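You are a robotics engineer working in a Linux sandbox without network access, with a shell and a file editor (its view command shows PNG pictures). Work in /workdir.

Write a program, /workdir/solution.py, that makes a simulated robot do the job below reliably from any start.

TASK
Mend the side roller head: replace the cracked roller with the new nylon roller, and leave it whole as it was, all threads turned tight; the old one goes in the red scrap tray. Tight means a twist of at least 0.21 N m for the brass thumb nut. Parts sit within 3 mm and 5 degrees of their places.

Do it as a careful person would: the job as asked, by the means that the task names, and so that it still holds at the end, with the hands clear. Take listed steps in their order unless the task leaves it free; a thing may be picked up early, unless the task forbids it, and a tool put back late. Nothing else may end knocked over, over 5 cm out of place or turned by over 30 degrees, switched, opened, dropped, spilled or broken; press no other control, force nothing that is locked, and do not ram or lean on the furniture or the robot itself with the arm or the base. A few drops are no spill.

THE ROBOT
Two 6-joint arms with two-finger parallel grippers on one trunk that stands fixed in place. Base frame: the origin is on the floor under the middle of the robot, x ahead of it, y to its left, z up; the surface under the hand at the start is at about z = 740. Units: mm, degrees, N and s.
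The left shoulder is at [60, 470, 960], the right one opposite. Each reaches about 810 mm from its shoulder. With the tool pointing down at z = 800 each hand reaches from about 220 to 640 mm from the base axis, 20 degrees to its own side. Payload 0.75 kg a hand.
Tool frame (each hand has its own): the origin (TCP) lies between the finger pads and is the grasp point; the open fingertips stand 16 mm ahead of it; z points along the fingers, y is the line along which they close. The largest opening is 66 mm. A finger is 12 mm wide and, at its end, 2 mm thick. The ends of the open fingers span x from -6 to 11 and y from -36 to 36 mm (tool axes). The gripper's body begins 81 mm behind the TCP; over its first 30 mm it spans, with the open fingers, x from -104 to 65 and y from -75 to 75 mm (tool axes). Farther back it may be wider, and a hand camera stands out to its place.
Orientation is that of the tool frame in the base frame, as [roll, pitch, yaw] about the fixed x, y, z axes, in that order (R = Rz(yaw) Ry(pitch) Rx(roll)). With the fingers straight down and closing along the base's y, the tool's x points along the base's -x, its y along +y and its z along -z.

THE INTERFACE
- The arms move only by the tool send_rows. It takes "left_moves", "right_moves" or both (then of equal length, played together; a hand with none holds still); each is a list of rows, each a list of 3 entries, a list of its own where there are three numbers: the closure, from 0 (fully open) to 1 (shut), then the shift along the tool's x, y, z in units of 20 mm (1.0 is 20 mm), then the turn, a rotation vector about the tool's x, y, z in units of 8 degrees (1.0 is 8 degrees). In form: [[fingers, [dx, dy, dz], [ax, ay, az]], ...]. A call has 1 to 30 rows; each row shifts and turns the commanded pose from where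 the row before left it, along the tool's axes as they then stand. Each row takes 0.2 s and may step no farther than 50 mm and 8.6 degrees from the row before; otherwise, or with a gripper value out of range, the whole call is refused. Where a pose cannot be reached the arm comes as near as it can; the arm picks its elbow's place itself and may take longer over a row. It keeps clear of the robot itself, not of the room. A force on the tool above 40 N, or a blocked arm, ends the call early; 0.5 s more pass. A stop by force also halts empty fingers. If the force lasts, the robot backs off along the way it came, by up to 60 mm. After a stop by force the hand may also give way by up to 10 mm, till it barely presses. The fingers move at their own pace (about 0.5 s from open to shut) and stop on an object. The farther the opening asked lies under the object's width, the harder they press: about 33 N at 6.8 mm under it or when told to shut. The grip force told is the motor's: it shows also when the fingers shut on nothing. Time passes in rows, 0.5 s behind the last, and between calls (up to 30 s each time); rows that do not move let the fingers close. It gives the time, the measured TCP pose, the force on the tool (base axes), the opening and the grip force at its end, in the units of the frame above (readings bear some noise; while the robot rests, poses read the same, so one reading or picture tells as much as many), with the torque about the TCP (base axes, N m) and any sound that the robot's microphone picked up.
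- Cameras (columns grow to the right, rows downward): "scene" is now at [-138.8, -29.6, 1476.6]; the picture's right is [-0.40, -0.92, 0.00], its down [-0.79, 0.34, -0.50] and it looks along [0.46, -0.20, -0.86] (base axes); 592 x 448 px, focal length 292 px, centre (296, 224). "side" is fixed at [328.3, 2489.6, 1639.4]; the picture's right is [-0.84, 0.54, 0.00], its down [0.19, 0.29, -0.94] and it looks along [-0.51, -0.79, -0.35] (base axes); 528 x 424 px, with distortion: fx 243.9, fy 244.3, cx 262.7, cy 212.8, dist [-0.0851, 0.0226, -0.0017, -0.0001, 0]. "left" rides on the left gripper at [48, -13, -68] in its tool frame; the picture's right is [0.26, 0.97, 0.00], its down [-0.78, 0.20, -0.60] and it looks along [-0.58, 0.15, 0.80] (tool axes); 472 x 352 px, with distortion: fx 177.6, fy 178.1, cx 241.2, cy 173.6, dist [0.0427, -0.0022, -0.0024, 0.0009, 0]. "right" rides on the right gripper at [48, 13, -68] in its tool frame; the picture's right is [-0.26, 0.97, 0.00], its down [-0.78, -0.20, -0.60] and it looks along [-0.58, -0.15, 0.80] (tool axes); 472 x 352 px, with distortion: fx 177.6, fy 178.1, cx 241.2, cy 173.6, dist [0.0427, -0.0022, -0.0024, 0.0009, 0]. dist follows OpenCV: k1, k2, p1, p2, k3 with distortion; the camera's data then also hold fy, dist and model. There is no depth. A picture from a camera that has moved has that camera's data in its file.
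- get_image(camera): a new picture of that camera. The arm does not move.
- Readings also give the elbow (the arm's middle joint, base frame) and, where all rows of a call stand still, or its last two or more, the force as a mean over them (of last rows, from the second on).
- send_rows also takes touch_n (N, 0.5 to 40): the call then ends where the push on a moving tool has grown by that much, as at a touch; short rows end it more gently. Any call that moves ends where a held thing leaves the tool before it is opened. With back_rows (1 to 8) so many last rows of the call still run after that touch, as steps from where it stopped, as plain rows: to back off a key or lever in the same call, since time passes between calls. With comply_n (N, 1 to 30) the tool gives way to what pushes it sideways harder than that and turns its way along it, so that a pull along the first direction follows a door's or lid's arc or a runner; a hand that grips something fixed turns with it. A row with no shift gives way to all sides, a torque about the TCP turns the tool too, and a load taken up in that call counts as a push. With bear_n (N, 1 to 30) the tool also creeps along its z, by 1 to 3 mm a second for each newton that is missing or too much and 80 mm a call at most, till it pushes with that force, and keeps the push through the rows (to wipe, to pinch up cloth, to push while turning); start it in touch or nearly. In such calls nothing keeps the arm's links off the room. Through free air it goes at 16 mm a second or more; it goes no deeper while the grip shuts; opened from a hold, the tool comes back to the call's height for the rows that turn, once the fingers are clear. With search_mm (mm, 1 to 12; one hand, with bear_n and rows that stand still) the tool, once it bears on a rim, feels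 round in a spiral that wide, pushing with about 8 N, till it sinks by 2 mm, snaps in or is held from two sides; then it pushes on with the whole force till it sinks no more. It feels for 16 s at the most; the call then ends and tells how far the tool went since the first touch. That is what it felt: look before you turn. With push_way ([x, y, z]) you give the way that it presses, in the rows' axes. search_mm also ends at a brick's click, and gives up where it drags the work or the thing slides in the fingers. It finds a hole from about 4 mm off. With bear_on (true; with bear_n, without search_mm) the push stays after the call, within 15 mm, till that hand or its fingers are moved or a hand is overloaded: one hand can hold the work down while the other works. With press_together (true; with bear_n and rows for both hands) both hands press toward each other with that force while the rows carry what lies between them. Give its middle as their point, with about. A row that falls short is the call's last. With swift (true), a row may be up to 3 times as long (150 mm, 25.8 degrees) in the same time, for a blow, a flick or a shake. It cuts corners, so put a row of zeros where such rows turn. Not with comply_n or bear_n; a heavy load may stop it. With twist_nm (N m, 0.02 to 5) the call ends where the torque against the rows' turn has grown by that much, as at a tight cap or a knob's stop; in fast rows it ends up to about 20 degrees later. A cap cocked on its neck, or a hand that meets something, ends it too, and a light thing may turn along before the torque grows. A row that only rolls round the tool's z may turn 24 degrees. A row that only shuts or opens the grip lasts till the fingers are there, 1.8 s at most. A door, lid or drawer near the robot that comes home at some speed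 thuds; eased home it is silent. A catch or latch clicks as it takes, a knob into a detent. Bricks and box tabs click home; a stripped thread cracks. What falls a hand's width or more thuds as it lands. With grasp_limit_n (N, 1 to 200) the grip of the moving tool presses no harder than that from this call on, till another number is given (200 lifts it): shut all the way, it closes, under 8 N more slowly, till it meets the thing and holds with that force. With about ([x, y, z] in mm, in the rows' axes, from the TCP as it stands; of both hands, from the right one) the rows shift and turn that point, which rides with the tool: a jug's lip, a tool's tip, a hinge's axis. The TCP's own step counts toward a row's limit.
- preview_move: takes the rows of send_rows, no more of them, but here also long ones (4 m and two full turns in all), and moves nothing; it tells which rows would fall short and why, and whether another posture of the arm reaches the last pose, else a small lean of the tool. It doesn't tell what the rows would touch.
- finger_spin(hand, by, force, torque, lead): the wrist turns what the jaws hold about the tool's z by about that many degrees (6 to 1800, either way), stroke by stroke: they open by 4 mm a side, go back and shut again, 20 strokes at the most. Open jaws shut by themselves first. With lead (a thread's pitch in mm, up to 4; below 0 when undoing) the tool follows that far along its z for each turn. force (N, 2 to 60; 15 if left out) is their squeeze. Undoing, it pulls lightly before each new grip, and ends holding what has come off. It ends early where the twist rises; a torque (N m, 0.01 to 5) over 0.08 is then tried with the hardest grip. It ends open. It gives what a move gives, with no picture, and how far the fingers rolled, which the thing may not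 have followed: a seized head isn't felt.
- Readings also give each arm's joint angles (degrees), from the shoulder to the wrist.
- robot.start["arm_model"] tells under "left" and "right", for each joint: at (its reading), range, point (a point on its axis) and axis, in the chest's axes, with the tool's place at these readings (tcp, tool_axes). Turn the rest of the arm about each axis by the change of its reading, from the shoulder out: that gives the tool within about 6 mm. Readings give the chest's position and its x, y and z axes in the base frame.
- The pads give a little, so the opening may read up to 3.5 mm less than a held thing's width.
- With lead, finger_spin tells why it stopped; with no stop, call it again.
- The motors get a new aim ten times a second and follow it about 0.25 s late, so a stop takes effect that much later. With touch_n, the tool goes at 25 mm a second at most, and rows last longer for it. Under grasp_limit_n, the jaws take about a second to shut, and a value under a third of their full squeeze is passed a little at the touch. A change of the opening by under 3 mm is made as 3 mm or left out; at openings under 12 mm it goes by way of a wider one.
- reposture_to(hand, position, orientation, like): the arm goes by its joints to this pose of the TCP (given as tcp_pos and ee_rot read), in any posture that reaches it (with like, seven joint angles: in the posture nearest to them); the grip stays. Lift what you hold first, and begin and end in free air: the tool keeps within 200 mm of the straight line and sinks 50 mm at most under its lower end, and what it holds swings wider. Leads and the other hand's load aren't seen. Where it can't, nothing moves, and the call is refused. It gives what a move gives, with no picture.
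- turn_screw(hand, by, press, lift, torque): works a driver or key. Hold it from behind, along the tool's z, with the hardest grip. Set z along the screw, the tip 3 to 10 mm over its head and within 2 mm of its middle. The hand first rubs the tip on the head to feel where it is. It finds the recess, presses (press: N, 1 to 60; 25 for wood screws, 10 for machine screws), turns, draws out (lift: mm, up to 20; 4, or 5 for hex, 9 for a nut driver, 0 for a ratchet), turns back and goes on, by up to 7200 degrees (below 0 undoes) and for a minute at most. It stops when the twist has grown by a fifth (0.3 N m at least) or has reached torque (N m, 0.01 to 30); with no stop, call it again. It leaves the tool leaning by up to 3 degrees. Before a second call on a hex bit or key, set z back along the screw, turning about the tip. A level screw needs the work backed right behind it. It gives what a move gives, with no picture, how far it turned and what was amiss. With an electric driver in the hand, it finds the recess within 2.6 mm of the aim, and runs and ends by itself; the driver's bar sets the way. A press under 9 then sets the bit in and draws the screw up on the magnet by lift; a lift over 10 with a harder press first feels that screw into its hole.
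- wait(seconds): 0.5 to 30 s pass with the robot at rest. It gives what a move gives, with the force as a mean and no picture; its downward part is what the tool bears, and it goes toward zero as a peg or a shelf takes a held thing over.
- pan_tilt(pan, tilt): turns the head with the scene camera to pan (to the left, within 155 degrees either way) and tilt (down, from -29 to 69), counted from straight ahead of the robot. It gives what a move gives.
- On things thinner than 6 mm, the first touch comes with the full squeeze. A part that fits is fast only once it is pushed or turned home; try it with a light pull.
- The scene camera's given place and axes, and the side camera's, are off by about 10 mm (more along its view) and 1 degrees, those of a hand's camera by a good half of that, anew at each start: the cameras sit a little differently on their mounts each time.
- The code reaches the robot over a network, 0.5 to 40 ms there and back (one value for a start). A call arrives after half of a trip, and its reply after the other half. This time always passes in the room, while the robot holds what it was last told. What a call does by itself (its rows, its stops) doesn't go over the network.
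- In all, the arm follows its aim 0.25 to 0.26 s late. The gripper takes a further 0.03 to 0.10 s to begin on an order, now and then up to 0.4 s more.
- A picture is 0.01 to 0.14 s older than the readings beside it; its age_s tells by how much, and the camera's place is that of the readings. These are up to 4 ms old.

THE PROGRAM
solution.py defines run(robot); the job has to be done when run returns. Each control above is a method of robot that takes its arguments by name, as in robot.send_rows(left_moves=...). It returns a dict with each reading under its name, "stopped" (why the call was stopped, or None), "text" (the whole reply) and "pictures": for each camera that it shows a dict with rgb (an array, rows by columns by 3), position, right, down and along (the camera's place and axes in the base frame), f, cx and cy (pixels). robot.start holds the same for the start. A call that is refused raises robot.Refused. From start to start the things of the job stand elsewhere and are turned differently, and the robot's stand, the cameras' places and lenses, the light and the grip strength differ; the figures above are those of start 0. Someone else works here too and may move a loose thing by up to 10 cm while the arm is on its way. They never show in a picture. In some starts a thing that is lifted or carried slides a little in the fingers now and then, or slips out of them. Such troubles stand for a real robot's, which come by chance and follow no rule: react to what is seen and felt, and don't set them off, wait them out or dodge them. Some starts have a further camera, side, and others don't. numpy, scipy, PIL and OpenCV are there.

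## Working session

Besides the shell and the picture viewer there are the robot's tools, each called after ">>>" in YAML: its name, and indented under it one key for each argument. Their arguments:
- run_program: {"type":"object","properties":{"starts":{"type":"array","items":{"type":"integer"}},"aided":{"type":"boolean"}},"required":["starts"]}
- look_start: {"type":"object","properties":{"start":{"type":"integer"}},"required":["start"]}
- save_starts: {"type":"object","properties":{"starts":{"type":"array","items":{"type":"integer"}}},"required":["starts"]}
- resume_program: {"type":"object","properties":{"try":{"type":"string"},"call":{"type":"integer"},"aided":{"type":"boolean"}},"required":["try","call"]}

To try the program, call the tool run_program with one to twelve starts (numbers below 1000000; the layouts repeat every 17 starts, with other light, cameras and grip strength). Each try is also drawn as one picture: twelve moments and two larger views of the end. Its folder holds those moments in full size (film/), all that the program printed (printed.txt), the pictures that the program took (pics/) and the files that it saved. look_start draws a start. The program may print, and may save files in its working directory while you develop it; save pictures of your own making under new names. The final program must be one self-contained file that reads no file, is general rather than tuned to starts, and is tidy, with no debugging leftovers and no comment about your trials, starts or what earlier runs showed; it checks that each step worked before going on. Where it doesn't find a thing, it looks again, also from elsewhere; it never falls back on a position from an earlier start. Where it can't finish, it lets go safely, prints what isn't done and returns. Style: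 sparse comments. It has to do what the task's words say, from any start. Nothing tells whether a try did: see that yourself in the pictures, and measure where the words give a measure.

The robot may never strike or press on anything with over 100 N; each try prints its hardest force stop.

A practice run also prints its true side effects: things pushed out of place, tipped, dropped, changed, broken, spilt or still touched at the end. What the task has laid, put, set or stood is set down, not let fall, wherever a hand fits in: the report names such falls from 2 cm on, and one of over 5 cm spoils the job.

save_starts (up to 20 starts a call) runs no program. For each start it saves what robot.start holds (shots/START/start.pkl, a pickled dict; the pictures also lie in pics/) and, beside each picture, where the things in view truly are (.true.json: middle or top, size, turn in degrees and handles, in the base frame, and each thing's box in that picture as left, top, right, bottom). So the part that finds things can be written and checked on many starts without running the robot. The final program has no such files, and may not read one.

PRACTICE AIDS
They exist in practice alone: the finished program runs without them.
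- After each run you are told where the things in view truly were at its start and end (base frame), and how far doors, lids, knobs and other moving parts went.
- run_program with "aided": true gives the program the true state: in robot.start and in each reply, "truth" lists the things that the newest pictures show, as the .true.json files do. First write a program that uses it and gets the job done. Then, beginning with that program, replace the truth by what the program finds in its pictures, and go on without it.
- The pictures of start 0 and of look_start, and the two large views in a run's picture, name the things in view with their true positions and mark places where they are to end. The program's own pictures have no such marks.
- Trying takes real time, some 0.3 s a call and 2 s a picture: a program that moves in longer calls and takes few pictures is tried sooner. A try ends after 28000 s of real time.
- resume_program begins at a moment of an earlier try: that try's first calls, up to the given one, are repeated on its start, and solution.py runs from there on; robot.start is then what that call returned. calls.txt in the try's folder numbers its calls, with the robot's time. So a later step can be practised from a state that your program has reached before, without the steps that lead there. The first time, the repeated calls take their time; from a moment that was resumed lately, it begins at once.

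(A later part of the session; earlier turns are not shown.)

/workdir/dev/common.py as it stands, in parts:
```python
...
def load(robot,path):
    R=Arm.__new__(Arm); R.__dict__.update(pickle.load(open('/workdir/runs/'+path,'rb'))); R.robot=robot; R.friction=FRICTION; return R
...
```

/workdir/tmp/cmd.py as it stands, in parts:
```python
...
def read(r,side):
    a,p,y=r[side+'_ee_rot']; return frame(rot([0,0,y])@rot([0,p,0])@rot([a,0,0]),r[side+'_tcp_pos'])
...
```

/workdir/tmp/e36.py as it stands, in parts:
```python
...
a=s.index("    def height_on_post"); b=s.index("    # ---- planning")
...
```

>>> run_program:
  starts: [95,96,97,98]
  aided: true

```text
start 95: the program ran to its end; ended at 520 s after 295 calls; force stops 1, the hardest at 47 N; side effects: none; picture: runs/082_start95/film.png
truly, at the start (base frame, mm): nylon roller middle [450.0, 15.0, 784.0], turned -90.0 degrees; steel roller middle [450.0, 15.0, 818.0], turned -90.0 degrees; nylon roller middle [303.0, 232.0, 760.0], turned 49.0 degrees; steel roller middle [450.0, -70.0, 818.0], turned -90.0 degrees; nylon roller middle [450.0, -155.0, 784.0], turned -90.0 degrees; steel roller middle [450.0, -155.0, 818.0], turned -90.0 degrees; tie bar middle [450.0, -70.0, 839.0], turned -90.0 degrees; brass thumb nut middle [450.0, 15.0, 853.0], turned -90.0 degrees; brass thumb nut middle [450.0, -155.0, 853.0], turned -90.0 degrees; cracked roller middle [450.0, -70.0, 784.0], turned -90.0 degrees; former scrap top [465.0, -345.0, 744.0], turned -90.0 degrees; red scrap tray middle [465.0, -345.0, 755.0], turned -90.0 degrees; hose spigot middle [433.0, 336.0, 765.0], turned -90.0 degrees; black thumb nut middle [510.0, 336.0, 756.0], turned 90.0 degrees; roller leaflet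 middle [706.0, -86.0, 873.0], turned -71.0 degrees; vent cap middle [573.0, 336.0, 757.0], turned 90.0 degrees
truly, at the end (base frame, mm):

start 96: the program ran to its end; ended at 465 s after 259 calls; force stops 0; side effects: none; picture: runs/082_start96/film.png
truly, at the start (base frame, mm): nylon roller middle [450.0, 65.0, 784.0], turned -90.0 degrees; steel roller middle [450.0, 65.0, 818.0], turned -90.0 degrees; nylon roller middle [350.0, 74.0, 760.0], turned 55.0 degrees; steel roller middle [450.0, -20.0, 818.0], turned -90.0 degrees; nylon roller middle [450.0, -105.0, 784.0], turned -90.0 degrees; steel roller middle [450.0, -105.0, 818.0], turned -90.0 degrees; tie bar middle [450.0, -20.0, 839.0], turned -90.0 degrees; brass thumb nut middle [450.0, 65.0, 853.0], turned -90.0 degrees; brass thumb nut middle [450.0, -105.0, 853.0], turned -90.0 degrees; cracked roller middle [450.0, -20.0, 784.0], turned -90.0 degrees; former scrap top [465.0, -295.0, 744.0], turned -90.0 degrees; red scrap tray middle [465.0, -295.0, 755.0], turned -90.0 degrees; hose spigot middle [433.0, 386.0, 765.0], turned -90.0 degrees; black thumb nut middle [510.0, 386.0, 756.0], turned 90.0 degrees
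truly, at the end (base frame, mm):

start 97: the program ran to its end; ended at 462 s after 255 calls; force stops 0; side effects: none; picture: runs/082_start97/film.png
truly, at the start (base frame, mm): nylon roller middle [450.0, 15.0, 784.0], turned -90.0 degrees; steel roller middle [450.0, 15.0, 818.0], turned -90.0 degrees; nylon roller middle [338.0, 94.0, 760.0], turned -35.0 degrees; steel roller middle [450.0, -70.0, 818.0], turned -90.0 degrees; nylon roller middle [450.0, -155.0, 784.0], turned -90.0 degrees; steel roller middle [450.0, -155.0, 818.0], turned -90.0 degrees; tie bar middle [450.0, -70.0, 839.0], turned -90.0 degrees; brass thumb nut middle [450.0, 15.0, 853.0], turned -90.0 degrees; brass thumb nut middle [450.0, -155.0, 853.0], turned -90.0 degrees; cracked roller middle [450.0, -70.0, 784.0], turned -90.0 degrees; former scrap top [465.0, -345.0, 744.0], turned -90.0 degrees; red scrap tray middle [465.0, -345.0, 755.0], turned -90.0 degrees; hose spigot middle [433.0, 336.0, 765.0], turned -90.0 degrees; black thumb nut middle [510.0, 336.0, 756.0], turned 90.0 degrees; drain plug middle [443.0, 408.0, 765.0], turned -90.0 degrees; vent cap middle [573.0, 336.0, 757.0], turned 90.0 degrees
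truly, at the end (base frame, mm): nylon roller middle [450.0, 15.0, 784.0], turned -90.0 degrees; steel roller middle [450.0, 15.0, 818.0], turned -90.0 degrees; nylon roller middle [338.0, 94.0, 760.0], turned -35.0 degrees; steel roller middle [450.0, -70.0, 818.0], turned -90.0 degrees; nylon roller middle [450.0, -155.0, 784.0], turned -90.0 degrees; steel roller middle [450.0, -155.0, 818.0], turned -90.0 degrees; tie bar middle [339.0, -368.0, 746.0], turned -90.0 degrees; brass thumb nut middle [341.0, 189.0, 748.0], turned 152.0 degrees; brass thumb nut middle [316.0, -191.0, 748.0], turned -174.0 degrees; cracked roller middle [450.0, -70.0, 784.0], turned -90.0 degrees; former scrap top [465.0, -345.0, 744.0], turned -90.0 degrees; red scrap tray middle [465.0, -345.0, 755.0], turned -90.0 degrees; hose spigot middle [433.0, 336.0, 765.0], turned -90.0 degrees; drain plug middle [443.0, 408.0, 765.0], turned -90.0 degrees; black thumb nut middle [510.0, 336.0, 756.0], turned 90.0 degrees; black thumb nut middle [510.0, 408.0, 756.0], turned 90.0 degrees

start 98: the program ran to its end; ended at 485 s after 273 calls; force stops 0; side effects: none; picture: runs/082_start98/film.png
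truly, at the start (base frame, mm): nylon roller middle [450.0, 15.0, 784.0], turned -90.0 degrees; steel roller middle [450.0, 15.0, 818.0], turned -90.0 degrees; nylon roller middle [400.0, 114.0, 760.0], turned 136.0 degrees; steel roller middle [450.0, -70.0, 818.0], turned -90.0 degrees; nylon roller middle [450.0, -155.0, 784.0], turned -90.0 degrees; steel roller middle [450.0, -155.0, 818.0], turned -90.0 degrees; tie bar middle [450.0, -70.0, 839.0], turned -90.0 degrees; brass thumb nut middle [450.0, 15.0, 853.0], turned -90.0 degrees; brass thumb nut middle [450.0, -155.0, 853.0], turned -90.0 degrees; cracked roller middle [450.0, -70.0, 784.0], turned -90.0 degrees; former scrap top [465.0, -345.0, 744.0], turned -90.0 degrees; red scrap tray middle [465.0, -345.0, 755.0], turned -90.0 degrees; hose spigot middle [433.0, 336.0, 765.0], turned -90.0 degrees; drain plug middle [443.0, 408.0, 765.0], turned -90.0 degrees
truly, at the end (base frame, mm): nylon roller middle [450.0, 15.0, 784.0], turned -90.0 degrees; steel roller middle [450.0, 15.0, 818.0], turned -90.0 degrees; nylon roller middle [310.0, 71.0, 760.0], turned 125.0 degrees; nylon roller middle [450.0, -155.0, 784.0], turned -90.0 degrees; tie bar middle [353.0, -374.0, 746.0], turned -90.0 degrees; brass thumb nut middle [357.0, 148.0, 748.0], turned 165.0 degrees; brass thumb nut middle [330.0, -187.0, 748.0], turned -144.0 degrees; former scrap top [465.0, -345.0, 744.0], turned -90.0 degrees; red scrap tray middle [465.0, -345.0, 755.0], turned -90.0 degrees; hose spigot middle [433.0, 336.0, 765.0], turned -90.0 degrees; float ball middle [573.0, 408.0, 769.0], turned 90.0 degrees
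```

```bash
cd /workdir; for s in 95 96 97 98; do echo "== $s"; grep -E "DROPPED|RESULT|FAILED TRY: [^t]|FAILED TRY: the|ALL DONE|Trace" runs/082_start$s/out.txt | cut -c1-150; done; grep -n "NOTE" runs/082_start95/out.txt | grep -v "as much as was asked" | cut -c1-260
```

```text
== 95
[155 t=312 r=230] DROPPED tie bar from [-111.2  -92.3   59.5] tilt [19.  0. -0.]
[200 t=380 r=288] RESULT ok tie bar 46 heading -91 [(-91.0, 180)]
[211 t=398 r=302] DROPPED tie bar from [-126.8  -21.6   51.2] tilt [-29.   0.   0.]
[237 t=436 r=331] RESULT ok tie bar 27 heading -90 [(-90.0, 179)]
[248 t=454 r=344] DROPPED tie bar from [-115.1  -93.2   50.7] tilt [-28.  -0.  -0.]
[258 t=465 r=353] RESULT ok tie bar 11 heading -88 [(-88.0, 180)]
[269 t=484 r=367] DROPPED tie bar from [-128.7  -22.9   51.7] tilt [-32.  -0.   0.]
[295 t=520 r=394] RESULT ok tie bar 27 heading -90 [(-90.0, 179)]
[295 t=520 r=394] ALL DONE
== 96
[134 t=278 r=211] DROPPED tie bar from [-113.  -162.1   50.9] tilt [-24.  -0.  -0.]
[160 t=314 r=239] RESULT ok tie bar 27 heading -90 [(-90.0, 0)]
[171 t=330 r=250] DROPPED tie bar from [-110.8 -302.9   51. ] tilt [-10.   0.   0.]
[181 t=343 r=259] RESULT ok tie bar 11 heading -91 [(-91.0, 0)]
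[192 t=361 r=272] DROPPED tie bar from [-110.1 -116.8   71.2] tilt [14.  0.  0.]
[222 t=408 r=313] RESULT ok tie bar 31 heading -91 [(-91.0, 0)]
[233 t=429 r=328] DROPPED tie bar from [-19.8 -22.5 149. ] tilt [-0.  0.  0.]
[259 t=465 r=359] RESULT ok tie bar 27 heading -90 [(-90.0, 179)]
[259 t=465 r=359] ALL DONE
== 97
[135 t=276 r=208] DROPPED tie bar from [-112.6 -302.3   50.1] tilt [30.  0.  0.]
[145 t=288 r=218] RESULT ok tie bar 11 heading -91 [(-91.0, 0)]
[156 t=307 r=231] DROPPED tie bar from [ -96.6 -280.4   50.8] tilt [27. -0. -0.]
[177 t=340 r=255] RESULT ok tie bar 22 heading -95 [(-95.0, 0)]
[188 t=356 r=267] DROPPED tie bar from [-110.5 -156.9   58.6] tilt [-24.  -0.   0.]
[214 t=395 r=300] RESULT ok tie bar 27 heading -90 [(-90.0, 0)]
[225 t=416 r=315] DROPPED tie bar from [-46.3  -0.1 134.4] tilt [31. -0.  0.]
[255 t=462 r=355] RESULT ok tie bar 31 heading -90 [(-90.0, 180)]
[255 t=462 r=355] ALL DONE
== 98
[152 t=308 r=229] DROPPED tie bar from [-110.4 -206.5   50.3] tilt [ 4.  0. -0.]
[178 t=345 r=260] RESULT ok tie bar 27 heading -90 [(-90.0, 0)]
[189 t=363 r=274] DROPPED tie bar from [-111.8 -162.1   50.3] tilt [-27.   0.  -0.]
[215 t=398 r=303] RESULT ok tie bar 27 heading -90 [(-90.0, 0)]
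[226 t=420 r=320] DROPPED tie bar from [  0.  -0. 149.] tilt [15. -0.  0.]
[252 t=455 r=348] RESULT ok tie bar 27 heading -90 [(-90.0, 174)]
[263 t=473 r=361] DROPPED tie bar from [-111.1 -302.4   46.6] tilt [30. -0.  0.]
[273 t=485 r=370] RESULT ok tie bar 11 heading -90 [(-90.0, 180)]
[273 t=485 r=370] ALL DONE
```

```bash
cd /workdir; python - <<'E'
import pickle,numpy as np
L=pickle.load(open('runs/082_start95/log.pkl','rb'))
for i,(n,k,r) in enumerate(L):
    s={a:b for a,b in r.items() if a.startswith('stopped') and b and 'as much as' not in str(b)}
    if s: print(i,str(s)[:400],{a:b for a,b in k.items() if 'moves' not in a})
E
sed -n '/^\[155 /,/^\[200 /p' runs/082_start95/out.txt | grep -v observe | cut -c1-210
```

```text
248 {'stopped': 'stopped in row 14 (right hand): the force on the tool passed its limit at 47 N (the readings are from after the stop); the commanded pose is now the measured one', 'stopped in row 14 (right hand)': 'the force on the tool passed its limit at 47 N (the readings are from after the stop); the commanded pose is now the measured one'} {}
[155 t=312 r=230] DROPPED tie bar from [-111.2  -92.3   59.5] tilt [19.  0. -0.]
[155 t=312 r=230] FAILED TRY: test drop
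[155 t=312 r=230] ===== checkpoint 20_155 call 155
Trying again because test drop.
[159 t=317 r=233] free_hand -> None
[161 t=320 r=234] pose_on_post R view tie bar -> None part q0.26 n241 x[-0.2 -0.1 -1.6 -0.1  0.1 -0.1] | part q0.19 n261 x[ 0.   0.   0.9 -0.   0.1  0. ] | part q0.18 n245 x[-0.1 -0.  -0.1 -0.1  0.3 -0.1]
[163 t=321 r=235] pose_on_post R view tie bar -> None part q0.27 n317 x[ 0.  -0.   1.3 -0.1  0.2 -0. ] | part q0.24 n302 x[ 0.   0.  -1.  -0.1  0.2 -0. ] | part q0.23 n298 x[-0.   0.1 -0.3  0.  -0.4  0. ]
[165 t=323 r=240]  spot R tie bar [-102.   -49.6    0. ] fit_any_way -> True [ -66.8 -104.     0.3] tilt0 TRUE [ -71. -105.    6.]t180 part q0.88 n84 x[-1.5 -4.3  0.8  0.2 -0.6 -0. ] | part q0.73 n244 x[-0.3  7
[165 t=323 r=241]  any_grip tie bar R -> None 
[165 t=323 r=241]   any_hold tie bar -> (R (60 -90.41 21)) 
[168 t=330 r=245]    spot R tie bar [ -66.8 -104.     0.3] fit_part -> True [ -66.8 -105.7    0.5] tilt0 TRUE [ -71. -105.    6.]t180 part q0.99 n316 x[ 1.7  0.1  0.2  0.1 -0.2 -0.3] | part q0.89 n38 x[-0.6 -0.
[170 t=334 r=246]   close_in R tie bar <lambda> array -> True tcp[ -67.8 -169.9   19.6] w47.6 F[-2.1, -1.6, 0.7] tw0.00
[174 t=341 r=251]  shove tie bar -> None
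[176 t=344 r=254]  spot R tie bar [-122.5 -105.6    0.5] fit_any_way -> False [-122.5 -105.6    0.5] tilt0 TRUE [-125. -105.    7.]t180 part q0.83 n227 x[-1.2  0.1  0.7  0.1  0.1 -0.1] | part q0.65 n37 x[-1.   
[178 t=347 r=257]  sightings R tie bar -> ([-122.8 -103.9    4.5] [-117.2 -188.4   -6.1]) tilt0 tilt19 TRUE [-125. -105.    7.]t180 part q0.94 n237 x[  0.2  -5.3  -8.4 -41.3   1.1   0.8] | part q0.93 n235 x[  0
[180 t=350 r=261]  spot R tie bar [-122.8 -103.9    4.5] fit_any_way -> True [-122.5 -104.3    1.3] tilt0 TRUE [-125. -105.    7.]t180 part q0.89 n98 x[ 0.5 -1.4  2.   0.4  0.3  0. ] | part q0.87 n259 x[-0.6  6
[180 t=350 r=262]  any_grip tie bar R -> None 
[182 t=355 r=265]   spot R right thumb nut [-150.2 -117.1   -0.7] fit_any_way -> True [-151.5 -117.4    1. ] tilt0 TRUE [-112.  217.    7.]t0 [-155. -118.    9.]t0 part q0.93 n211 x[-0.3  0.1 -0.4  0.1  0.2  0.
[182 t=355 r=265]  make_handy R right thumb nut -> (-50 0 0) tcp[-159.  -128.4   91.5] w48.4 F[0.1, 0.6, 1.5] tw0.03
[184 t=358 r=267]   spot R right thumb nut [-151.5 -117.4    1. ] fit_any_way -> True [-151.9 -117.5    1.6] tilt0 TRUE [-112.  217.    7.]t0 [-155. -118.    9.]t0 part q0.93 n216 x[-0.6 -0.1 -0.1  0.1  0.1  0.
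[184 t=358 r=268]  make_handy R right thumb nut 0 -> (-50 0 0) tcp[-160.9 -129.2   93.7] w48.4 F[0.9, 0.3, 0.7] tw0.01
[187 t=364 r=271]    spot R right thumb nut [-151.9 -117.5    1.6] fit_part -> True [-152.1 -117.1    2.2] tilt0 TRUE [-112.  217.    7.]t0 [-155. -118.    9.]t0 part q0.90 n81 x[-0.3  0.4  0.6 -0.   0.2  0. ] 
[189 t=366 r=272]   close_in R right thumb nut <lambda> array -> True tcp[-154.  -120.3   20.4] w48.4 F[-1.8, -1.9, 1.0] tw0.02
[190 t=367 r=273]   clasp R right thumb nut -> True tcp[-153.8 -120.5   19.5] w28.4 load[-152.2 -120.7    2.2] tilt[-0.8  0. ] F[-2.3, -1.7, -0.1] tw0.02
[192 t=368 r=274]  pick_up R right thumb nut (-50 0 0) -> True tcp[-155.1 -121.9   47. ] w28.4 load[-153.8 -122.1   28.9] tilt[-1.   1.8] F[0.1, -0.8, -2.7] tw0.04
[196 t=375 r=283]       NOTE {'stopped in row 6 (right hand)': "the force on the tool changed by as much as was asked; the commanded pose now lies on the row's line, as far along as the tool got"} 
[196 t=375 r=283]   lower R [-185. -140.    0.] 4 -> 1.57 tcp[-186.6 -140.6   19.7] w28.2 load[-184.6 -140.4    1.6] tilt[ 0.2 -0.1] F[0.5, 0.3, 3.6] tw-0.00
[197 t=376 r=283]   let_go R [-184.6 -140.4    1.6] -> None tcp[-187.2 -141.2   19.5] w49.2 F[0.2, -0.1, -0.8] tw-0.03
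[198 t=377 r=284]  set_down R [-185. -140.    0.] -> True tcp[-189.6 -143.6   62.8] w49.2 F[0.5, -1.4, -2.3] tw0.08
```

```bash
cd /workdir; cat src/*.py > solution.py; awk 'length>120' solution.py | wc -l; python - <<'E'
import ast,re,collections
s=open('/workdir/solution.py').read(); t=ast.parse(s)
names=[n.name for n in ast.walk(t) if isinstance(n,(ast.FunctionDef,ast.ClassDef))]+[x.id for n in t.body if isinstance(n,ast.Assign) for tg in n.targets for x in ast.walk(tg) if isinstance(x,ast.Name)]
print([n for n in names if len(re.findall(r'\b'+n+r'\b',s))<2], len(s.splitlines()))
E
cp solution.py tmp/solution_083.py
```

```text
0
['run'] 1800
```

>>> run_program:
  starts: [162,163,164,165,166,167,168,169,170,171,172,173]

```text
start 162: the program ran to its end; ended at 697 s after 402 calls; force stops 0; side effects: none; picture: runs/083_start162/film.png
truly, at the start (base frame, mm): nylon roller middle [450.0, 65.0, 784.0], turned -90.0 degrees; steel roller middle [450.0, 65.0, 818.0], turned -90.0 degrees; nylon roller middle [483.0, 229.0, 760.0], turned -70.0 degrees; steel roller middle [450.0, -20.0, 818.0], turned -90.0 degrees; nylon roller middle [450.0, -105.0, 784.0], turned -90.0 degrees; steel roller middle [450.0, -105.0, 818.0], turned -90.0 degrees; tie bar middle [450.0, -20.0, 839.0], turned -90.0 degrees; brass thumb nut middle [450.0, 65.0, 853.0], turned -90.0 degrees; brass thumb nut middle [450.0, -105.0, 853.0], turned -90.0 degrees; cracked roller middle [450.0, -20.0, 784.0], turned -90.0 degrees; former scrap top [465.0, -295.0, 744.0], turned -90.0 degrees; red scrap tray middle [465.0, -295.0, 755.0], turned -90.0 degrees; roller leaflet middle [663.0, 23.0, 873.0], turned -86.0 degrees
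truly, at the end (base frame, mm): nylon roller middle [450.0, 65.0, 784.0], turned -90.0 degrees; steel roller middle [450.0, 65.0, 818.0], turned -90.0 degrees; nylon roller middle [450.0, -20.0, 784.0], turned -115.0 degrees; steel roller middle [450.0, -20.0, 818.0], turned -114.0 degrees; nylon roller middle [450.0, -105.0, 784.0], turned -90.0 degrees; steel roller middle [450.0, -105.0, 818.0], turned -90.0 degrees; tie bar middle [451.0, -19.0, 839.0], turned -90.0 degrees; brass thumb nut middle [450.0, 65.0, 853.0], turned 133.0 degrees; brass thumb nut middle [450.0, -105.0, 853.0], turned 156.0 degrees; cracked roller middle [465.0, -295.0, 764.0], turned -115.0 degrees; former scrap top [465.0, -295.0, 744.0], turned -90.0 degrees; hose spigot middle [433.0, 386.0, 765.0], turned -90.0 degrees; red scrap tray middle [465.0, -295.0, 755.0], turned -90.0 degrees; vent cap middle [573.0, 386.0, 757.0], turned 90.0 degrees; float ball middle [573.0, 458.0, 769.0], turned 90.0 degrees
The roller is replaced and the head is whole again.

start 163: the program ran to its end; ended at 818 s after 435 calls; force stops 0; side effects: none; picture: runs/083_start163/film.png
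truly, at the start (base frame, mm): nylon roller middle [450.0, 15.0, 784.0], turned -90.0 degrees; steel roller middle [450.0, 15.0, 818.0], turned -90.0 degrees; nylon roller middle [303.0, 232.0, 760.0], turned 49.0 degrees; steel roller middle [450.0, -70.0, 818.0], turned -90.0 degrees; nylon roller middle [450.0, -155.0, 784.0], turned -90.0 degrees; steel roller middle [450.0, -155.0, 818.0], turned -90.0 degrees; tie bar middle [450.0, -70.0, 839.0], turned -90.0 degrees; brass thumb nut middle [450.0, 15.0, 853.0], turned -90.0 degrees; brass thumb nut middle [450.0, -155.0, 853.0], turned -90.0 degrees; cracked roller middle [450.0, -70.0, 784.0], turned -90.0 degrees; former scrap top [465.0, -345.0, 744.0], turned -90.0 degrees; red scrap tray middle [465.0, -345.0, 755.0], turned -90.0 degrees; hose spigot middle [433.0, 336.0, 765.0], turned -90.0 degrees
truly, at the end (base frame, mm): nylon roller middle [450.0, 15.0, 784.0], turned -90.0 degrees; steel roller middle [450.0, 15.0, 818.0], turned -90.0 degrees; nylon roller middle [450.0, -70.0, 784.0], turned 17.0 degrees; steel roller middle [450.0, -70.0, 818.0], turned -90.0 degrees; nylon roller middle [450.0, -155.0, 784.0], turned -90.0 degrees; steel roller middle [450.0, -155.0, 818.0], turned -90.0 degrees; tie bar middle [450.0, -70.0, 839.0], turned -90.0 degrees; brass thumb nut middle [450.0, 15.0, 853.0], turned 157.0 degrees; brass thumb nut middle [450.0, -155.0, 853.0], turned -174.0 degrees; cracked roller middle [468.0, -345.0, 764.0], turned -119.0 degrees; former scrap top [465.0, -345.0, 744.0], turned -90.0 degrees; hose spigot middle [433.0, 336.0, 765.0], turned -90.0 degrees; drain plug middle [443.0, 408.0, 765.0], turned -90.0 degrees; red scrap tray middle [465.0, -345.0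, 755.0], turned -90.0 degrees; black thumb nut middle [510.0, 336.0, 756.0], turned 90.0 degrees; black thumb nut middle [510.0, 408.0, 756.0], turned 90.0 degrees
Trying again because a part has slipped in the right hand.
The roller is replaced and the head is whole again.

start 164: the program ran to its end; ended at 674 s after 383 calls; force stops 0; side effects: none; picture: runs/083_start164/film.png
truly, at the start (base frame, mm): nylon roller middle [450.0, 65.0, 784.0], turned -90.0 degrees; steel roller middle [450.0, 65.0, 818.0], turned -90.0 degrees; nylon roller middle [350.0, 74.0, 760.0], turned 55.0 degrees; steel roller middle [450.0, -20.0, 818.0], turned -90.0 degrees; nylon roller middle [450.0, -105.0, 784.0], turned -90.0 degrees; steel roller middle [450.0, -105.0, 818.0], turned -90.0 degrees; tie bar middle [450.0, -20.0, 839.0], turned -90.0 degrees; brass thumb nut middle [450.0, 65.0, 853.0], turned -90.0 degrees; brass thumb nut middle [450.0, -105.0, 853.0], turned -90.0 degrees; cracked roller middle [450.0, -20.0, 784.0], turned -90.0 degrees; former scrap top [465.0, -295.0, 744.0], turned -90.0 degrees; red scrap tray middle [465.0, -295.0, 755.0], turned -90.0 degrees
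truly, at the end (base frame, mm): nylon roller middle [450.0, 65.0, 784.0], turned -90.0 degrees; steel roller middle [450.0, 65.0, 818.0], turned -90.0 degrees; nylon roller middle [450.0, -20.0, 784.0], turned 41.0 degrees; steel roller middle [450.0, -20.0, 818.0], turned -86.0 degrees; nylon roller middle [450.0, -105.0, 784.0], turned -90.0 degrees; steel roller middle [450.0, -105.0, 818.0], turned -90.0 degrees; tie bar middle [451.0, -19.0, 839.0], turned -90.0 degrees; brass thumb nut middle [450.0, 65.0, 853.0], turned 130.0 degrees; brass thumb nut middle [450.0, -105.0, 853.0], turned 121.0 degrees; cracked roller middle [467.0, -295.0, 764.0], turned -114.0 degrees; former scrap top [465.0, -295.0, 744.0], turned -90.0 degrees; hose spigot middle [433.0, 386.0, 765.0], turned -90.0 degrees; drain plug middle [443.0, 458.0, 765.0], turned -90.0 degrees; red scrap tray middle [465.0, -295.0, 755.0], turned -90.0 degrees
The roller is replaced and the head is whole again.

start 165: the program ran to its end; ended at 741 s after 434 calls; force stops 0; side effects: none; picture: runs/083_start165/film.png
truly, at the start (base frame, mm): nylon roller middle [450.0, 15.0, 784.0], turned -90.0 degrees; steel roller middle [450.0, 15.0, 818.0], turned -90.0 degrees; nylon roller middle [338.0, 94.0, 760.0], turned -35.0 degrees; steel roller middle [450.0, -70.0, 818.0], turned -90.0 degrees; nylon roller middle [450.0, -155.0, 784.0], turned -90.0 degrees; steel roller middle [450.0, -155.0, 818.0], turned -90.0 degrees; tie bar middle [450.0, -70.0, 839.0], turned -90.0 degrees; brass thumb nut middle [450.0, 15.0, 853.0], turned -90.0 degrees; brass thumb nut middle [450.0, -155.0, 853.0], turned -90.0 degrees; cracked roller middle [450.0, -70.0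, 784.0], turned -90.0 degrees; former scrap top [465.0, -345.0, 744.0], turned -90.0 degrees; red scrap tray middle [465.0, -345.0, 755.0], turned -90.0 degrees; hose spigot middle [433.0, 336.0, 765.0], turned -90.0 degrees; roller leaflet middle [710.0, -37.0, 873.0], turned -71.0 degrees
truly, at the end (base frame, mm): nylon roller middle [450.0, 15.0, 784.0], turned -90.0 degrees; steel roller middle [450.0, 15.0, 818.0], turned -90.0 degrees; nylon roller middle [450.0, -70.0, 784.0], turned -57.0 degrees; steel roller middle [450.0, -70.0, 818.0], turned -63.0 degrees; nylon roller middle [450.0, -155.0, 784.0], turned -90.0 degrees; steel roller middle [450.0, -155.0, 818.0], turned -90.0 degrees; tie bar middle [451.0, -69.0, 839.0], turned -90.0 degrees; brass thumb nut middle [450.0, 15.0, 853.0], turned 121.0 degrees; brass thumb nut middle [450.0, -155.0, 853.0], turned 164.0 degrees; cracked roller middle [468.0, -345.0, 764.0], turned -118.0 degrees; former scrap top [465.0, -345.0, 744.0], turned -90.0 degrees; hose spigot middle [433.0, 336.0, 765.0], turned -90.0 degrees; drain plug middle [443.0, 408.0, 765.0], turned -90.0 degrees; red scrap tray middle [465.0, -345.0, 755.0], turned -90.0 degrees; black thumb nut middle [510.0, 336.0, 756.0], turned 90.0 degrees; black thumb nut middle [510.0, 408.0, 756.0], turned 90.0 degrees
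Trying again because a part has slipped in the right hand.
Trying again because the left thumb nut is not tight.
The roller is replaced and the head is whole again.

start 166: the program ran to its end; ended at 800 s after 446 calls; force stops 0; side effects: none; picture: runs/083_start166/film.png
truly, at the start (base frame, mm): nylon roller middle [450.0, 15.0, 784.0], turned -90.0 degrees; steel roller middle [450.0, 15.0, 818.0], turned -90.0 degrees; nylon roller middle [400.0, 114.0, 760.0], turned 136.0 degrees; steel roller middle [450.0, -70.0, 818.0], turned -90.0 degrees; nylon roller middle [450.0, -155.0, 784.0], turned -90.0 degrees; steel roller middle [450.0, -155.0, 818.0], turned -90.0 degrees; tie bar middle [450.0, -70.0, 839.0], turned -90.0 degrees; brass thumb nut middle [450.0, 15.0, 853.0], turned -90.0 degrees; brass thumb nut middle [450.0, -155.0, 853.0], turned -90.0 degrees; cracked roller middle [450.0, -70.0, 784.0], turned -90.0 degrees; former scrap top [465.0, -345.0, 744.0], turned -90.0 degrees; hose spigot middle [433.0, 336.0, 765.0], turned -90.0 degrees; drain plug middle [443.0, 408.0, 765.0], turned -90.0 degrees; red scrap tray middle [465.0, -345.0, 755.0], turned -90.0 degrees
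truly, at the end (base frame, mm): nylon roller middle [450.0, 15.0, 784.0], turned -90.0 degrees; steel roller middle [450.0, 15.0, 818.0], turned -90.0 degrees; nylon roller middle [450.0, -70.0, 784.0], turned 106.0 degrees; steel roller middle [450.0, -70.0, 818.0], turned -39.0 degrees; nylon roller middle [450.0, -155.0, 784.0], turned -90.0 degrees; steel roller middle [450.0, -155.0, 818.0], turned -90.0 degrees; tie bar middle [451.0, -69.0, 839.0], turned -90.0 degrees; brass thumb nut middle [450.0, 15.0, 853.0], turned 105.0 degrees; cracked roller middle [467.0, -344.0, 764.0], turned -120.0 degrees; former scrap top [465.0, -345.0, 744.0], turned -90.0 degrees; red scrap tray middle [465.0, -345.0, 755.0], turned -90.0 degrees
Trying again because a part has slipped in the right hand.
The roller is replaced and the head is whole again.

start 167: the program ran to its end; ended at 994 s after 495 calls; force stops 0; side effects: none; picture: runs/083_start167/film.png
truly, at the start (base frame, mm): nylon roller middle [450.0, 15.0, 784.0], turned -90.0 degrees; steel roller middle [450.0, 15.0, 818.0], turned -90.0 degrees; nylon roller middle [333.0, 153.0, 760.0], turned -20.0 degrees; steel roller middle [450.0, -70.0, 818.0], turned -90.0 degrees; nylon roller middle [450.0, -155.0, 784.0], turned -90.0 degrees; steel roller middle [450.0, -155.0, 818.0], turned -90.0 degrees; tie bar middle [450.0, -70.0, 839.0], turned -90.0 degrees; brass thumb nut middle [450.0, 15.0, 853.0], turned -90.0 degrees; brass thumb nut middle [450.0, -155.0, 853.0], turned -90.0 degrees; cracked roller middle [450.0, -70.0, 784.0], turned -90.0 degrees; former scrap top [465.0, -345.0, 744.0], turned -90.0 degrees; red scrap tray middle [465.0, -345.0, 755.0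], turned -90.0 degrees; roller leaflet middle [724.0, -206.0, 873.0], turned -105.0 degrees
truly, at the end (base frame, mm): nylon roller middle [450.0, 15.0, 784.0], turned -90.0 degrees; steel roller middle [450.0, 15.0, 818.0], turned -90.0 degrees; nylon roller middle [450.0, -70.0, 784.0], turned -61.0 degrees; steel roller middle [450.0, -70.0, 818.0], turned -59.0 degrees; nylon roller middle [450.0, -155.0, 784.0], turned -90.0 degrees; steel roller middle [450.0, -155.0, 818.0], turned -90.0 degrees; tie bar middle [451.0, -69.0, 839.0], turned -90.0 degrees; brass thumb nut middle [450.0, 15.0, 853.0], turned 45.0 degrees; brass thumb nut middle [450.0, -155.0, 853.0], turned 134.0 degrees; cracked roller middle [470.0, -346.0, 764.0], turned -118.0 degrees; former scrap top [465.0, -345.0, 744.0], turned -90.0 degrees; hose spigot middle [433.0, 336.0, 765.0], turned -90.0 degrees; drain plug middle [443.0, 408.0, 765.0], turned -90.0 degrees; red scrap tray middle [465.0, -345.0, 755.0], turned -90.0 degrees; black thumb nut middle [510.0, 408.0, 756.0], turned 90.0 degrees; float ball middle [573.0, 408.0, 769.0], turned 90.0 degrees
Trying again because a part has slipped in the right hand.
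The roller is replaced and the head is whole again.

start 168: the program ran to its end; ended at 738 s after 410 calls; force stops 0; side effects: none; picture: runs/083_start168/film.png
truly, at the start (base frame, mm): nylon roller middle [450.0, 15.0, 784.0], turned -90.0 degrees; steel roller middle [450.0, 15.0, 818.0], turned -90.0 degrees; nylon roller middle [466.0, 149.0, 760.0], turned 89.0 degrees; steel roller middle [450.0, -70.0, 818.0], turned -90.0 degrees; nylon roller middle [450.0, -155.0, 784.0], turned -90.0 degrees; steel roller middle [450.0, -155.0, 818.0], turned -90.0 degrees; tie bar middle [450.0, -70.0, 839.0], turned -90.0 degrees; brass thumb nut middle [450.0, 15.0, 853.0], turned -90.0 degrees; brass thumb nut middle [450.0, -155.0, 853.0], turned -90.0 degrees; cracked roller middle [450.0, -70.0, 784.0], turned -90.0 degrees; former scrap top [465.0, -345.0, 744.0], turned -90.0 degrees; hose spigot middle [433.0, 336.0, 765.0], turned -90.0 degrees; drain plug middle [442.0, 408.0, 765.0], turned -90.0 degrees; vent cap middle [573.0, 336.0, 757.0], turned 90.0 degrees
truly, at the end (base frame, mm): nylon roller middle [450.0, 15.0, 784.0], turned -90.0 degrees; steel roller middle [450.0, 15.0, 818.0], turned -90.0 degrees; nylon roller middle [450.0, -70.0, 784.0], turned 47.0 degrees; steel roller middle [450.0, -70.0, 818.0], turned -41.0 degrees; nylon roller middle [450.0, -155.0, 784.0], turned -90.0 degrees; steel roller middle [450.0, -155.0, 818.0], turned -90.0 degrees; tie bar middle [450.0, -70.0, 839.0], turned -90.0 degrees; brass thumb nut middle [450.0, 15.0, 853.0], turned 135.0 degrees; brass thumb nut middle [450.0, -155.0, 853.0], turned 170.0 degrees; cracked roller middle [466.0, -345.0, 764.0],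 turned -119.0 degrees; former scrap top [465.0, -345.0, 744.0], turned -90.0 degrees; hose spigot middle [433.0, 336.0, 765.0], turned -90.0 degrees; drain plug middle [442.0, 408.0, 765.0], turned -90.0 degrees; red scrap tray middle [465.0, -345.0, 755.0], turned -90.0 degrees; float ball middle [573.0, 408.0, 769.0], turned 90.0 degrees
The roller is replaced and the head is whole again.

start 169: the program ran to its end; ended at 983 s after 469 calls; force stops 0; side effects: none; picture: runs/083_start169/film.png
truly, at the start (base frame, mm): nylon roller middle [500.0, 15.0, 784.0], turned -90.0 degrees; steel roller middle [500.0, 15.0, 818.0], turned -90.0 degrees; nylon roller middle [541.0, 160.0, 760.0], turned 70.0 degrees; steel roller middle [500.0, -70.0, 818.0], turned -90.0 degrees; nylon roller middle [500.0, -155.0, 784.0], turned -90.0 degrees; steel roller middle [500.0, -155.0, 818.0], turned -90.0 degrees; tie bar middle [500.0, -70.0, 839.0], turned -90.0 degrees; brass thumb nut middle [500.0, 15.0, 853.0], turned -90.0 degrees; brass thumb nut middle [500.0, -155.0, 853.0], turned -90.0 degrees; cracked roller middle [500.0, -70.0, 784.0], turned -90.0 degrees; former scrap top [515.0, -345.0, 744.0], turned -90.0 degrees; hose spigot middle [483.0, 336.0, 765.0], turned -90.0 degrees; drain plug middle [493.0, 408.0, 765.0], turned -90.0 degrees; roller leaflet middle [719.0, 5.0, 873.0], turned -92.0 degrees; red scrap tray middle [515.0, -345.0, 755.0], turned -90.0 degrees; vent cap middle [623.0, 336.0, 757.0], turned 90.0 degrees
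truly, at the end (base frame, mm): nylon roller middle [500.0, 15.0, 784.0], turned -90.0 degrees; steel roller middle [500.0, 15.0, 818.0], turned -90.0 degrees; nylon roller middle [500.0, -70.0, 784.0], turned 29.0 degrees; steel roller middle [500.0, -70.0, 818.0], turned -91.0 degrees; nylon roller middle [500.0, -155.0, 784.0], turned -90.0 degrees; steel roller middle [500.0, -155.0, 818.0], turned -90.0 degrees; tie bar middle [501.0, -69.0, 839.0], turned -90.0 degrees; brass thumb nut middle [500.0, 15.0, 853.0], turned 20.0 degrees; brass thumb nut middle [500.0, -155.0, 853.0], turned -165.0 degrees; cracked roller middle [518.0, -344.0, 764.0], turned -117.0 degrees; former scrap top [515.0, -345.0, 744.0], turned -90.0 degrees; red scrap tray middle [515.0, -345.0, 755.0], turned -90.0 degrees; float ball middle [623.0, 408.0, 769.0], turned 90.0 degrees
The roller is replaced and the head is whole again.

start 170: the program ran to its end; ended at 947 s after 536 calls; force stops 0; side effects: none; picture: runs/083_start170/film.png
truly, at the start (base frame, mm): nylon roller middle [450.0, 65.0, 784.0], turned -90.0 degrees; steel roller middle [450.0, 65.0, 818.0], turned -90.0 degrees; nylon roller middle [344.0, 52.0, 760.0], turned 110.0 degrees; steel roller middle [450.0, -20.0, 818.0], turned -90.0 degrees; nylon roller middle [450.0, -105.0, 784.0], turned -90.0 degrees; steel roller middle [450.0, -105.0, 818.0], turned -90.0 degrees; tie bar middle [450.0, -20.0, 839.0], turned -90.0 degrees; brass thumb nut middle [450.0, 65.0, 853.0], turned -90.0 degrees; brass thumb nut middle [450.0, -105.0, 853.0], turned -90.0 degrees; cracked roller middle [450.0, -20.0, 784.0], turned -90.0 degrees; former scrap top [465.0, -295.0, 744.0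], turned -90.0 degrees; red scrap tray middle [465.0, -295.0, 755.0], turned -90.0 degrees; hose spigot middle [433.0, 386.0, 765.0], turned -90.0 degrees; black thumb nut middle [510.0, 386.0, 756.0], turned 90.0 degrees
truly, at the end (base frame, mm): nylon roller middle [450.0, 65.0, 784.0], turned -90.0 degrees; steel roller middle [450.0, 65.0, 818.0], turned -90.0 degrees; nylon roller middle [450.0, -20.0, 784.0], turned 95.0 degrees; steel roller middle [450.0, -20.0, 818.0], turned -112.0 degrees; nylon roller middle [450.0, -105.0, 784.0], turned -90.0 degrees; steel roller middle [450.0, -105.0, 818.0], turned -90.0 degrees; tie bar middle [450.0, -19.0, 839.0], turned -90.0 degrees; brass thumb nut middle [450.0, 65.0, 853.0], turned 177.0 degrees; brass thumb nut middle [450.0, -105.0, 853.0], turned -65.0 degrees; cracked roller middle [467.0, -294.0, 764.0], turned -115.0 degrees; former scrap top [465.0, -295.0, 744.0], turned -90.0 degrees; hose spigot middle [433.0, 386.0, 765.0], turned -90.0 degrees; drain plug middle [443.0, 458.0, 765.0], turned -90.0 degrees; red scrap tray middle [465.0, -295.0, 755.0], turned -90.0 degrees; black thumb nut middle [510.0, 386.0, 756.0], turned 90.0 degrees; black thumb nut middle [510.0, 458.0, 756.0], turned 90.0 degrees
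Trying again because a part has slipped in the right hand.
Trying again because the fingers find no hold on the right thumb nut.
Trying again because the fingers find no hold on the right thumb nut.
Trying again because the fingers find no hold on the right thumb nut.
Trying again because the fingers find no hold on the right thumb nut.
The roller is replaced and the head is whole again.

start 171: the program ran to its end; ended at 770 s after 417 calls; force stops 0; side effects: none; picture: runs/083_start171/film.png
truly, at the start (base frame, mm): nylon roller middle [450.0, 15.0, 784.0], turned -90.0 degrees; steel roller middle [450.0, 15.0, 818.0], turned -90.0 degrees; nylon roller middle [576.0, 161.0, 760.0], turned 5.0 degrees; steel roller middle [450.0, -70.0, 818.0], turned -90.0 degrees; nylon roller middle [450.0, -155.0, 784.0], turned -90.0 degrees; steel roller middle [450.0, -155.0, 818.0], turned -90.0 degrees; tie bar middle [450.0, -70.0, 839.0], turned -90.0 degrees; brass thumb nut middle [450.0, 15.0, 853.0], turned -90.0 degrees; brass thumb nut middle [450.0, -155.0, 853.0], turned -90.0 degrees; cracked roller middle [450.0, -70.0, 784.0], turned -90.0 degrees; former scrap top [465.0, -345.0, 744.0], turned -90.0 degrees; red scrap tray middle [465.0, -345.0, 755.0], turned -90.0 degrees
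truly, at the end (base frame, mm): nylon roller middle [450.0, 15.0, 784.0], turned -90.0 degrees; steel roller middle [450.0, 15.0, 818.0], turned -90.0 degrees; nylon roller middle [450.0, -70.0, 784.0], turned -63.0 degrees; steel roller middle [450.0, -70.0, 818.0], turned -64.0 degrees; nylon roller middle [450.0, -155.0, 784.0], turned -90.0 degrees; steel roller middle [450.0, -155.0, 818.0], turned -90.0 degrees; tie bar middle [450.0, -71.0, 839.0], turned -90.0 degrees; brass thumb nut middle [450.0, 15.0, 853.0], turned 165.0 degrees; brass thumb nut middle [450.0, -155.0, 853.0], turned -159.0 degrees; cracked roller middle [468.0, -345.0, 764.0], turned -119.0 degrees; former scrap top [465.0, -345.0, 744.0], turned -90.0 degrees; red scrap tray middle [465.0, -345.0, 755.0], turned -90.0 degrees
The roller is replaced and the head is whole again.

start 172: the program ran to its end; ended at 947 s after 458 calls; force stops 0; side effects: none; picture: runs/083_start172/film.png
truly, at the start (base frame, mm): nylon roller middle [500.0, -35.0, 784.0], turned -90.0 degrees; nylon roller middle [403.0, 45.0, 760.0], turned -115.0 degrees; steel roller middle [500.0, -120.0, 818.0], turned -90.0 degrees; nylon roller middle [500.0, -205.0, 784.0], turned -90.0 degrees; steel roller middle [500.0, -205.0, 818.0], turned -90.0 degrees; tie bar middle [500.0, -120.0, 839.0], turned -90.0 degrees; brass thumb nut middle [500.0, -35.0, 853.0], turned -90.0 degrees; brass thumb nut middle [500.0, -205.0, 853.0], turned -90.0 degrees; cracked roller middle [500.0, -120.0, 784.0], turned -90.0 degrees; former scrap top [515.0, -395.0, 744.0], turned -90.0 degrees; leaf basket middle [485.0, 825.0, 776.0], turned 90.0 degrees; filter lid middle [640.0,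 590.0, 803.0], turned -90.0 degrees; coarse screen middle [615.0, 808.0, 784.0], turned -90.0 degrees; drain plug middle [493.0, 358.0, 765.0], turned -90.0 degrees; weir plate middle [615.0, 850.0, 784.0], turned -90.0 degrees; fine screen middle [615.0, 892.0, 784.0], turned -90.0 degrees
truly, at the end (base frame, mm): nylon roller middle [500.0, -35.0, 784.0], turned -90.0 degrees; steel roller middle [500.0, -35.0, 818.0], turned -90.0 degrees; nylon roller middle [500.0, -120.0, 784.0], turned -130.0 degrees; steel roller middle [500.0, -120.0, 818.0], turned -96.0 degrees; nylon roller middle [500.0, -205.0, 784.0], turned -90.0 degrees; steel roller middle [500.0, -205.0, 818.0], turned -90.0 degrees; tie bar middle [501.0, -120.0, 839.0], turned -90.0 degrees; brass thumb nut middle [500.0, -35.0, 853.0], turned 135.0 degrees; brass thumb nut middle [500.0, -205.0, 853.0], turned 131.0 degrees; cracked roller middle [516.0, -395.0, 764.0], turned -125.0 degrees; former scrap top [515.0, -395.0, 744.0], turned -90.0 degrees; drain plug middle [493.0, 358.0, 765.0], turned -90.0 degrees; hose spigot middle [483.0, 286.0, 765.0], turned -90.0 degrees; red scrap tray middle [515.0, -395.0, 755.0], turned -90.0 degrees; black thumb nut middle [560.0, 358.0, 756.0], turned 90.0 degrees; black thumb nut middle [560.0, 286.0, 756.0], turned 90.0 degrees
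The roller is replaced and the head is whole again.

start 173: the program ran to its end; ended at 729 s after 389 calls; force stops 0; side effects: none; picture: runs/083_start173/film.png
truly, at the start (base frame, mm): nylon roller middle [450.0, 15.0, 784.0], turned -90.0 degrees; steel roller middle [450.0, 15.0, 818.0], turned -90.0 degrees; steel roller middle [450.0, -70.0, 818.0], turned -90.0 degrees; nylon roller middle [450.0, -155.0, 784.0], turned -90.0 degrees; steel roller middle [450.0, -155.0, 818.0], turned -90.0 degrees; tie bar middle [450.0, -70.0, 839.0], turned -90.0 degrees; brass thumb nut middle [450.0, -155.0, 853.0], turned -90.0 degrees; cracked roller middle [450.0, -70.0, 784.0], turned -90.0 degrees; former scrap top [465.0, -345.0, 744.0], turned -90.0 degrees; red scrap tray middle [465.0, -345.0, 755.0], turned -90.0 degrees; filter lid middle [590.0, 640.0, 803.0], turned -90.0 degrees; leaf basket middle [435.0, 875.0, 776.0], turned 90.0 degrees; drain plug middle [443.0, 408.0, 765.0], turned -90.0 degrees; coarse screen middle [565.0, 858.0, 784.0], turned -90.0 degrees; black thumb nut middle [510.0, 408.0, 756.0], turned 90.0 degrees; weir plate middle [565.0, 900.0, 784.0], turned -90.0 degrees
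truly, at the end (base frame, mm): nylon roller middle [450.0, 15.0, 784.0], turned -90.0 degrees; steel roller middle [450.0, 15.0, 818.0], turned -90.0 degrees; nylon roller middle [450.0, -70.0, 784.0], turned 122.0 degrees; steel roller middle [450.0, -70.0, 818.0], turned -117.0 degrees; nylon roller middle [450.0, -155.0, 784.0], turned -90.0 degrees; steel roller middle [450.0, -155.0, 818.0], turned -90.0 degrees; tie bar middle [449.0, -71.0, 839.0], turned -90.0 degrees; brass thumb nut middle [450.0, 15.0, 853.0], turned 174.0 degrees; brass thumb nut middle [450.0, -155.0, 853.0], turned -175.0 degrees; cracked roller middle [465.0, -345.0, 764.0], turned -118.0 degrees; former scrap top [465.0, -345.0, 744.0], turned -90.0 degrees; hose spigot middle [433.0, 336.0, 765.0], turned -90.0 degrees; drain plug middle [443.0, 408.0, 765.0], turned -90.0 degrees; red scrap tray middle [465.0, -345.0, 755.0], turned -90.0 degrees
The roller is replaced and the head is whole again.
```

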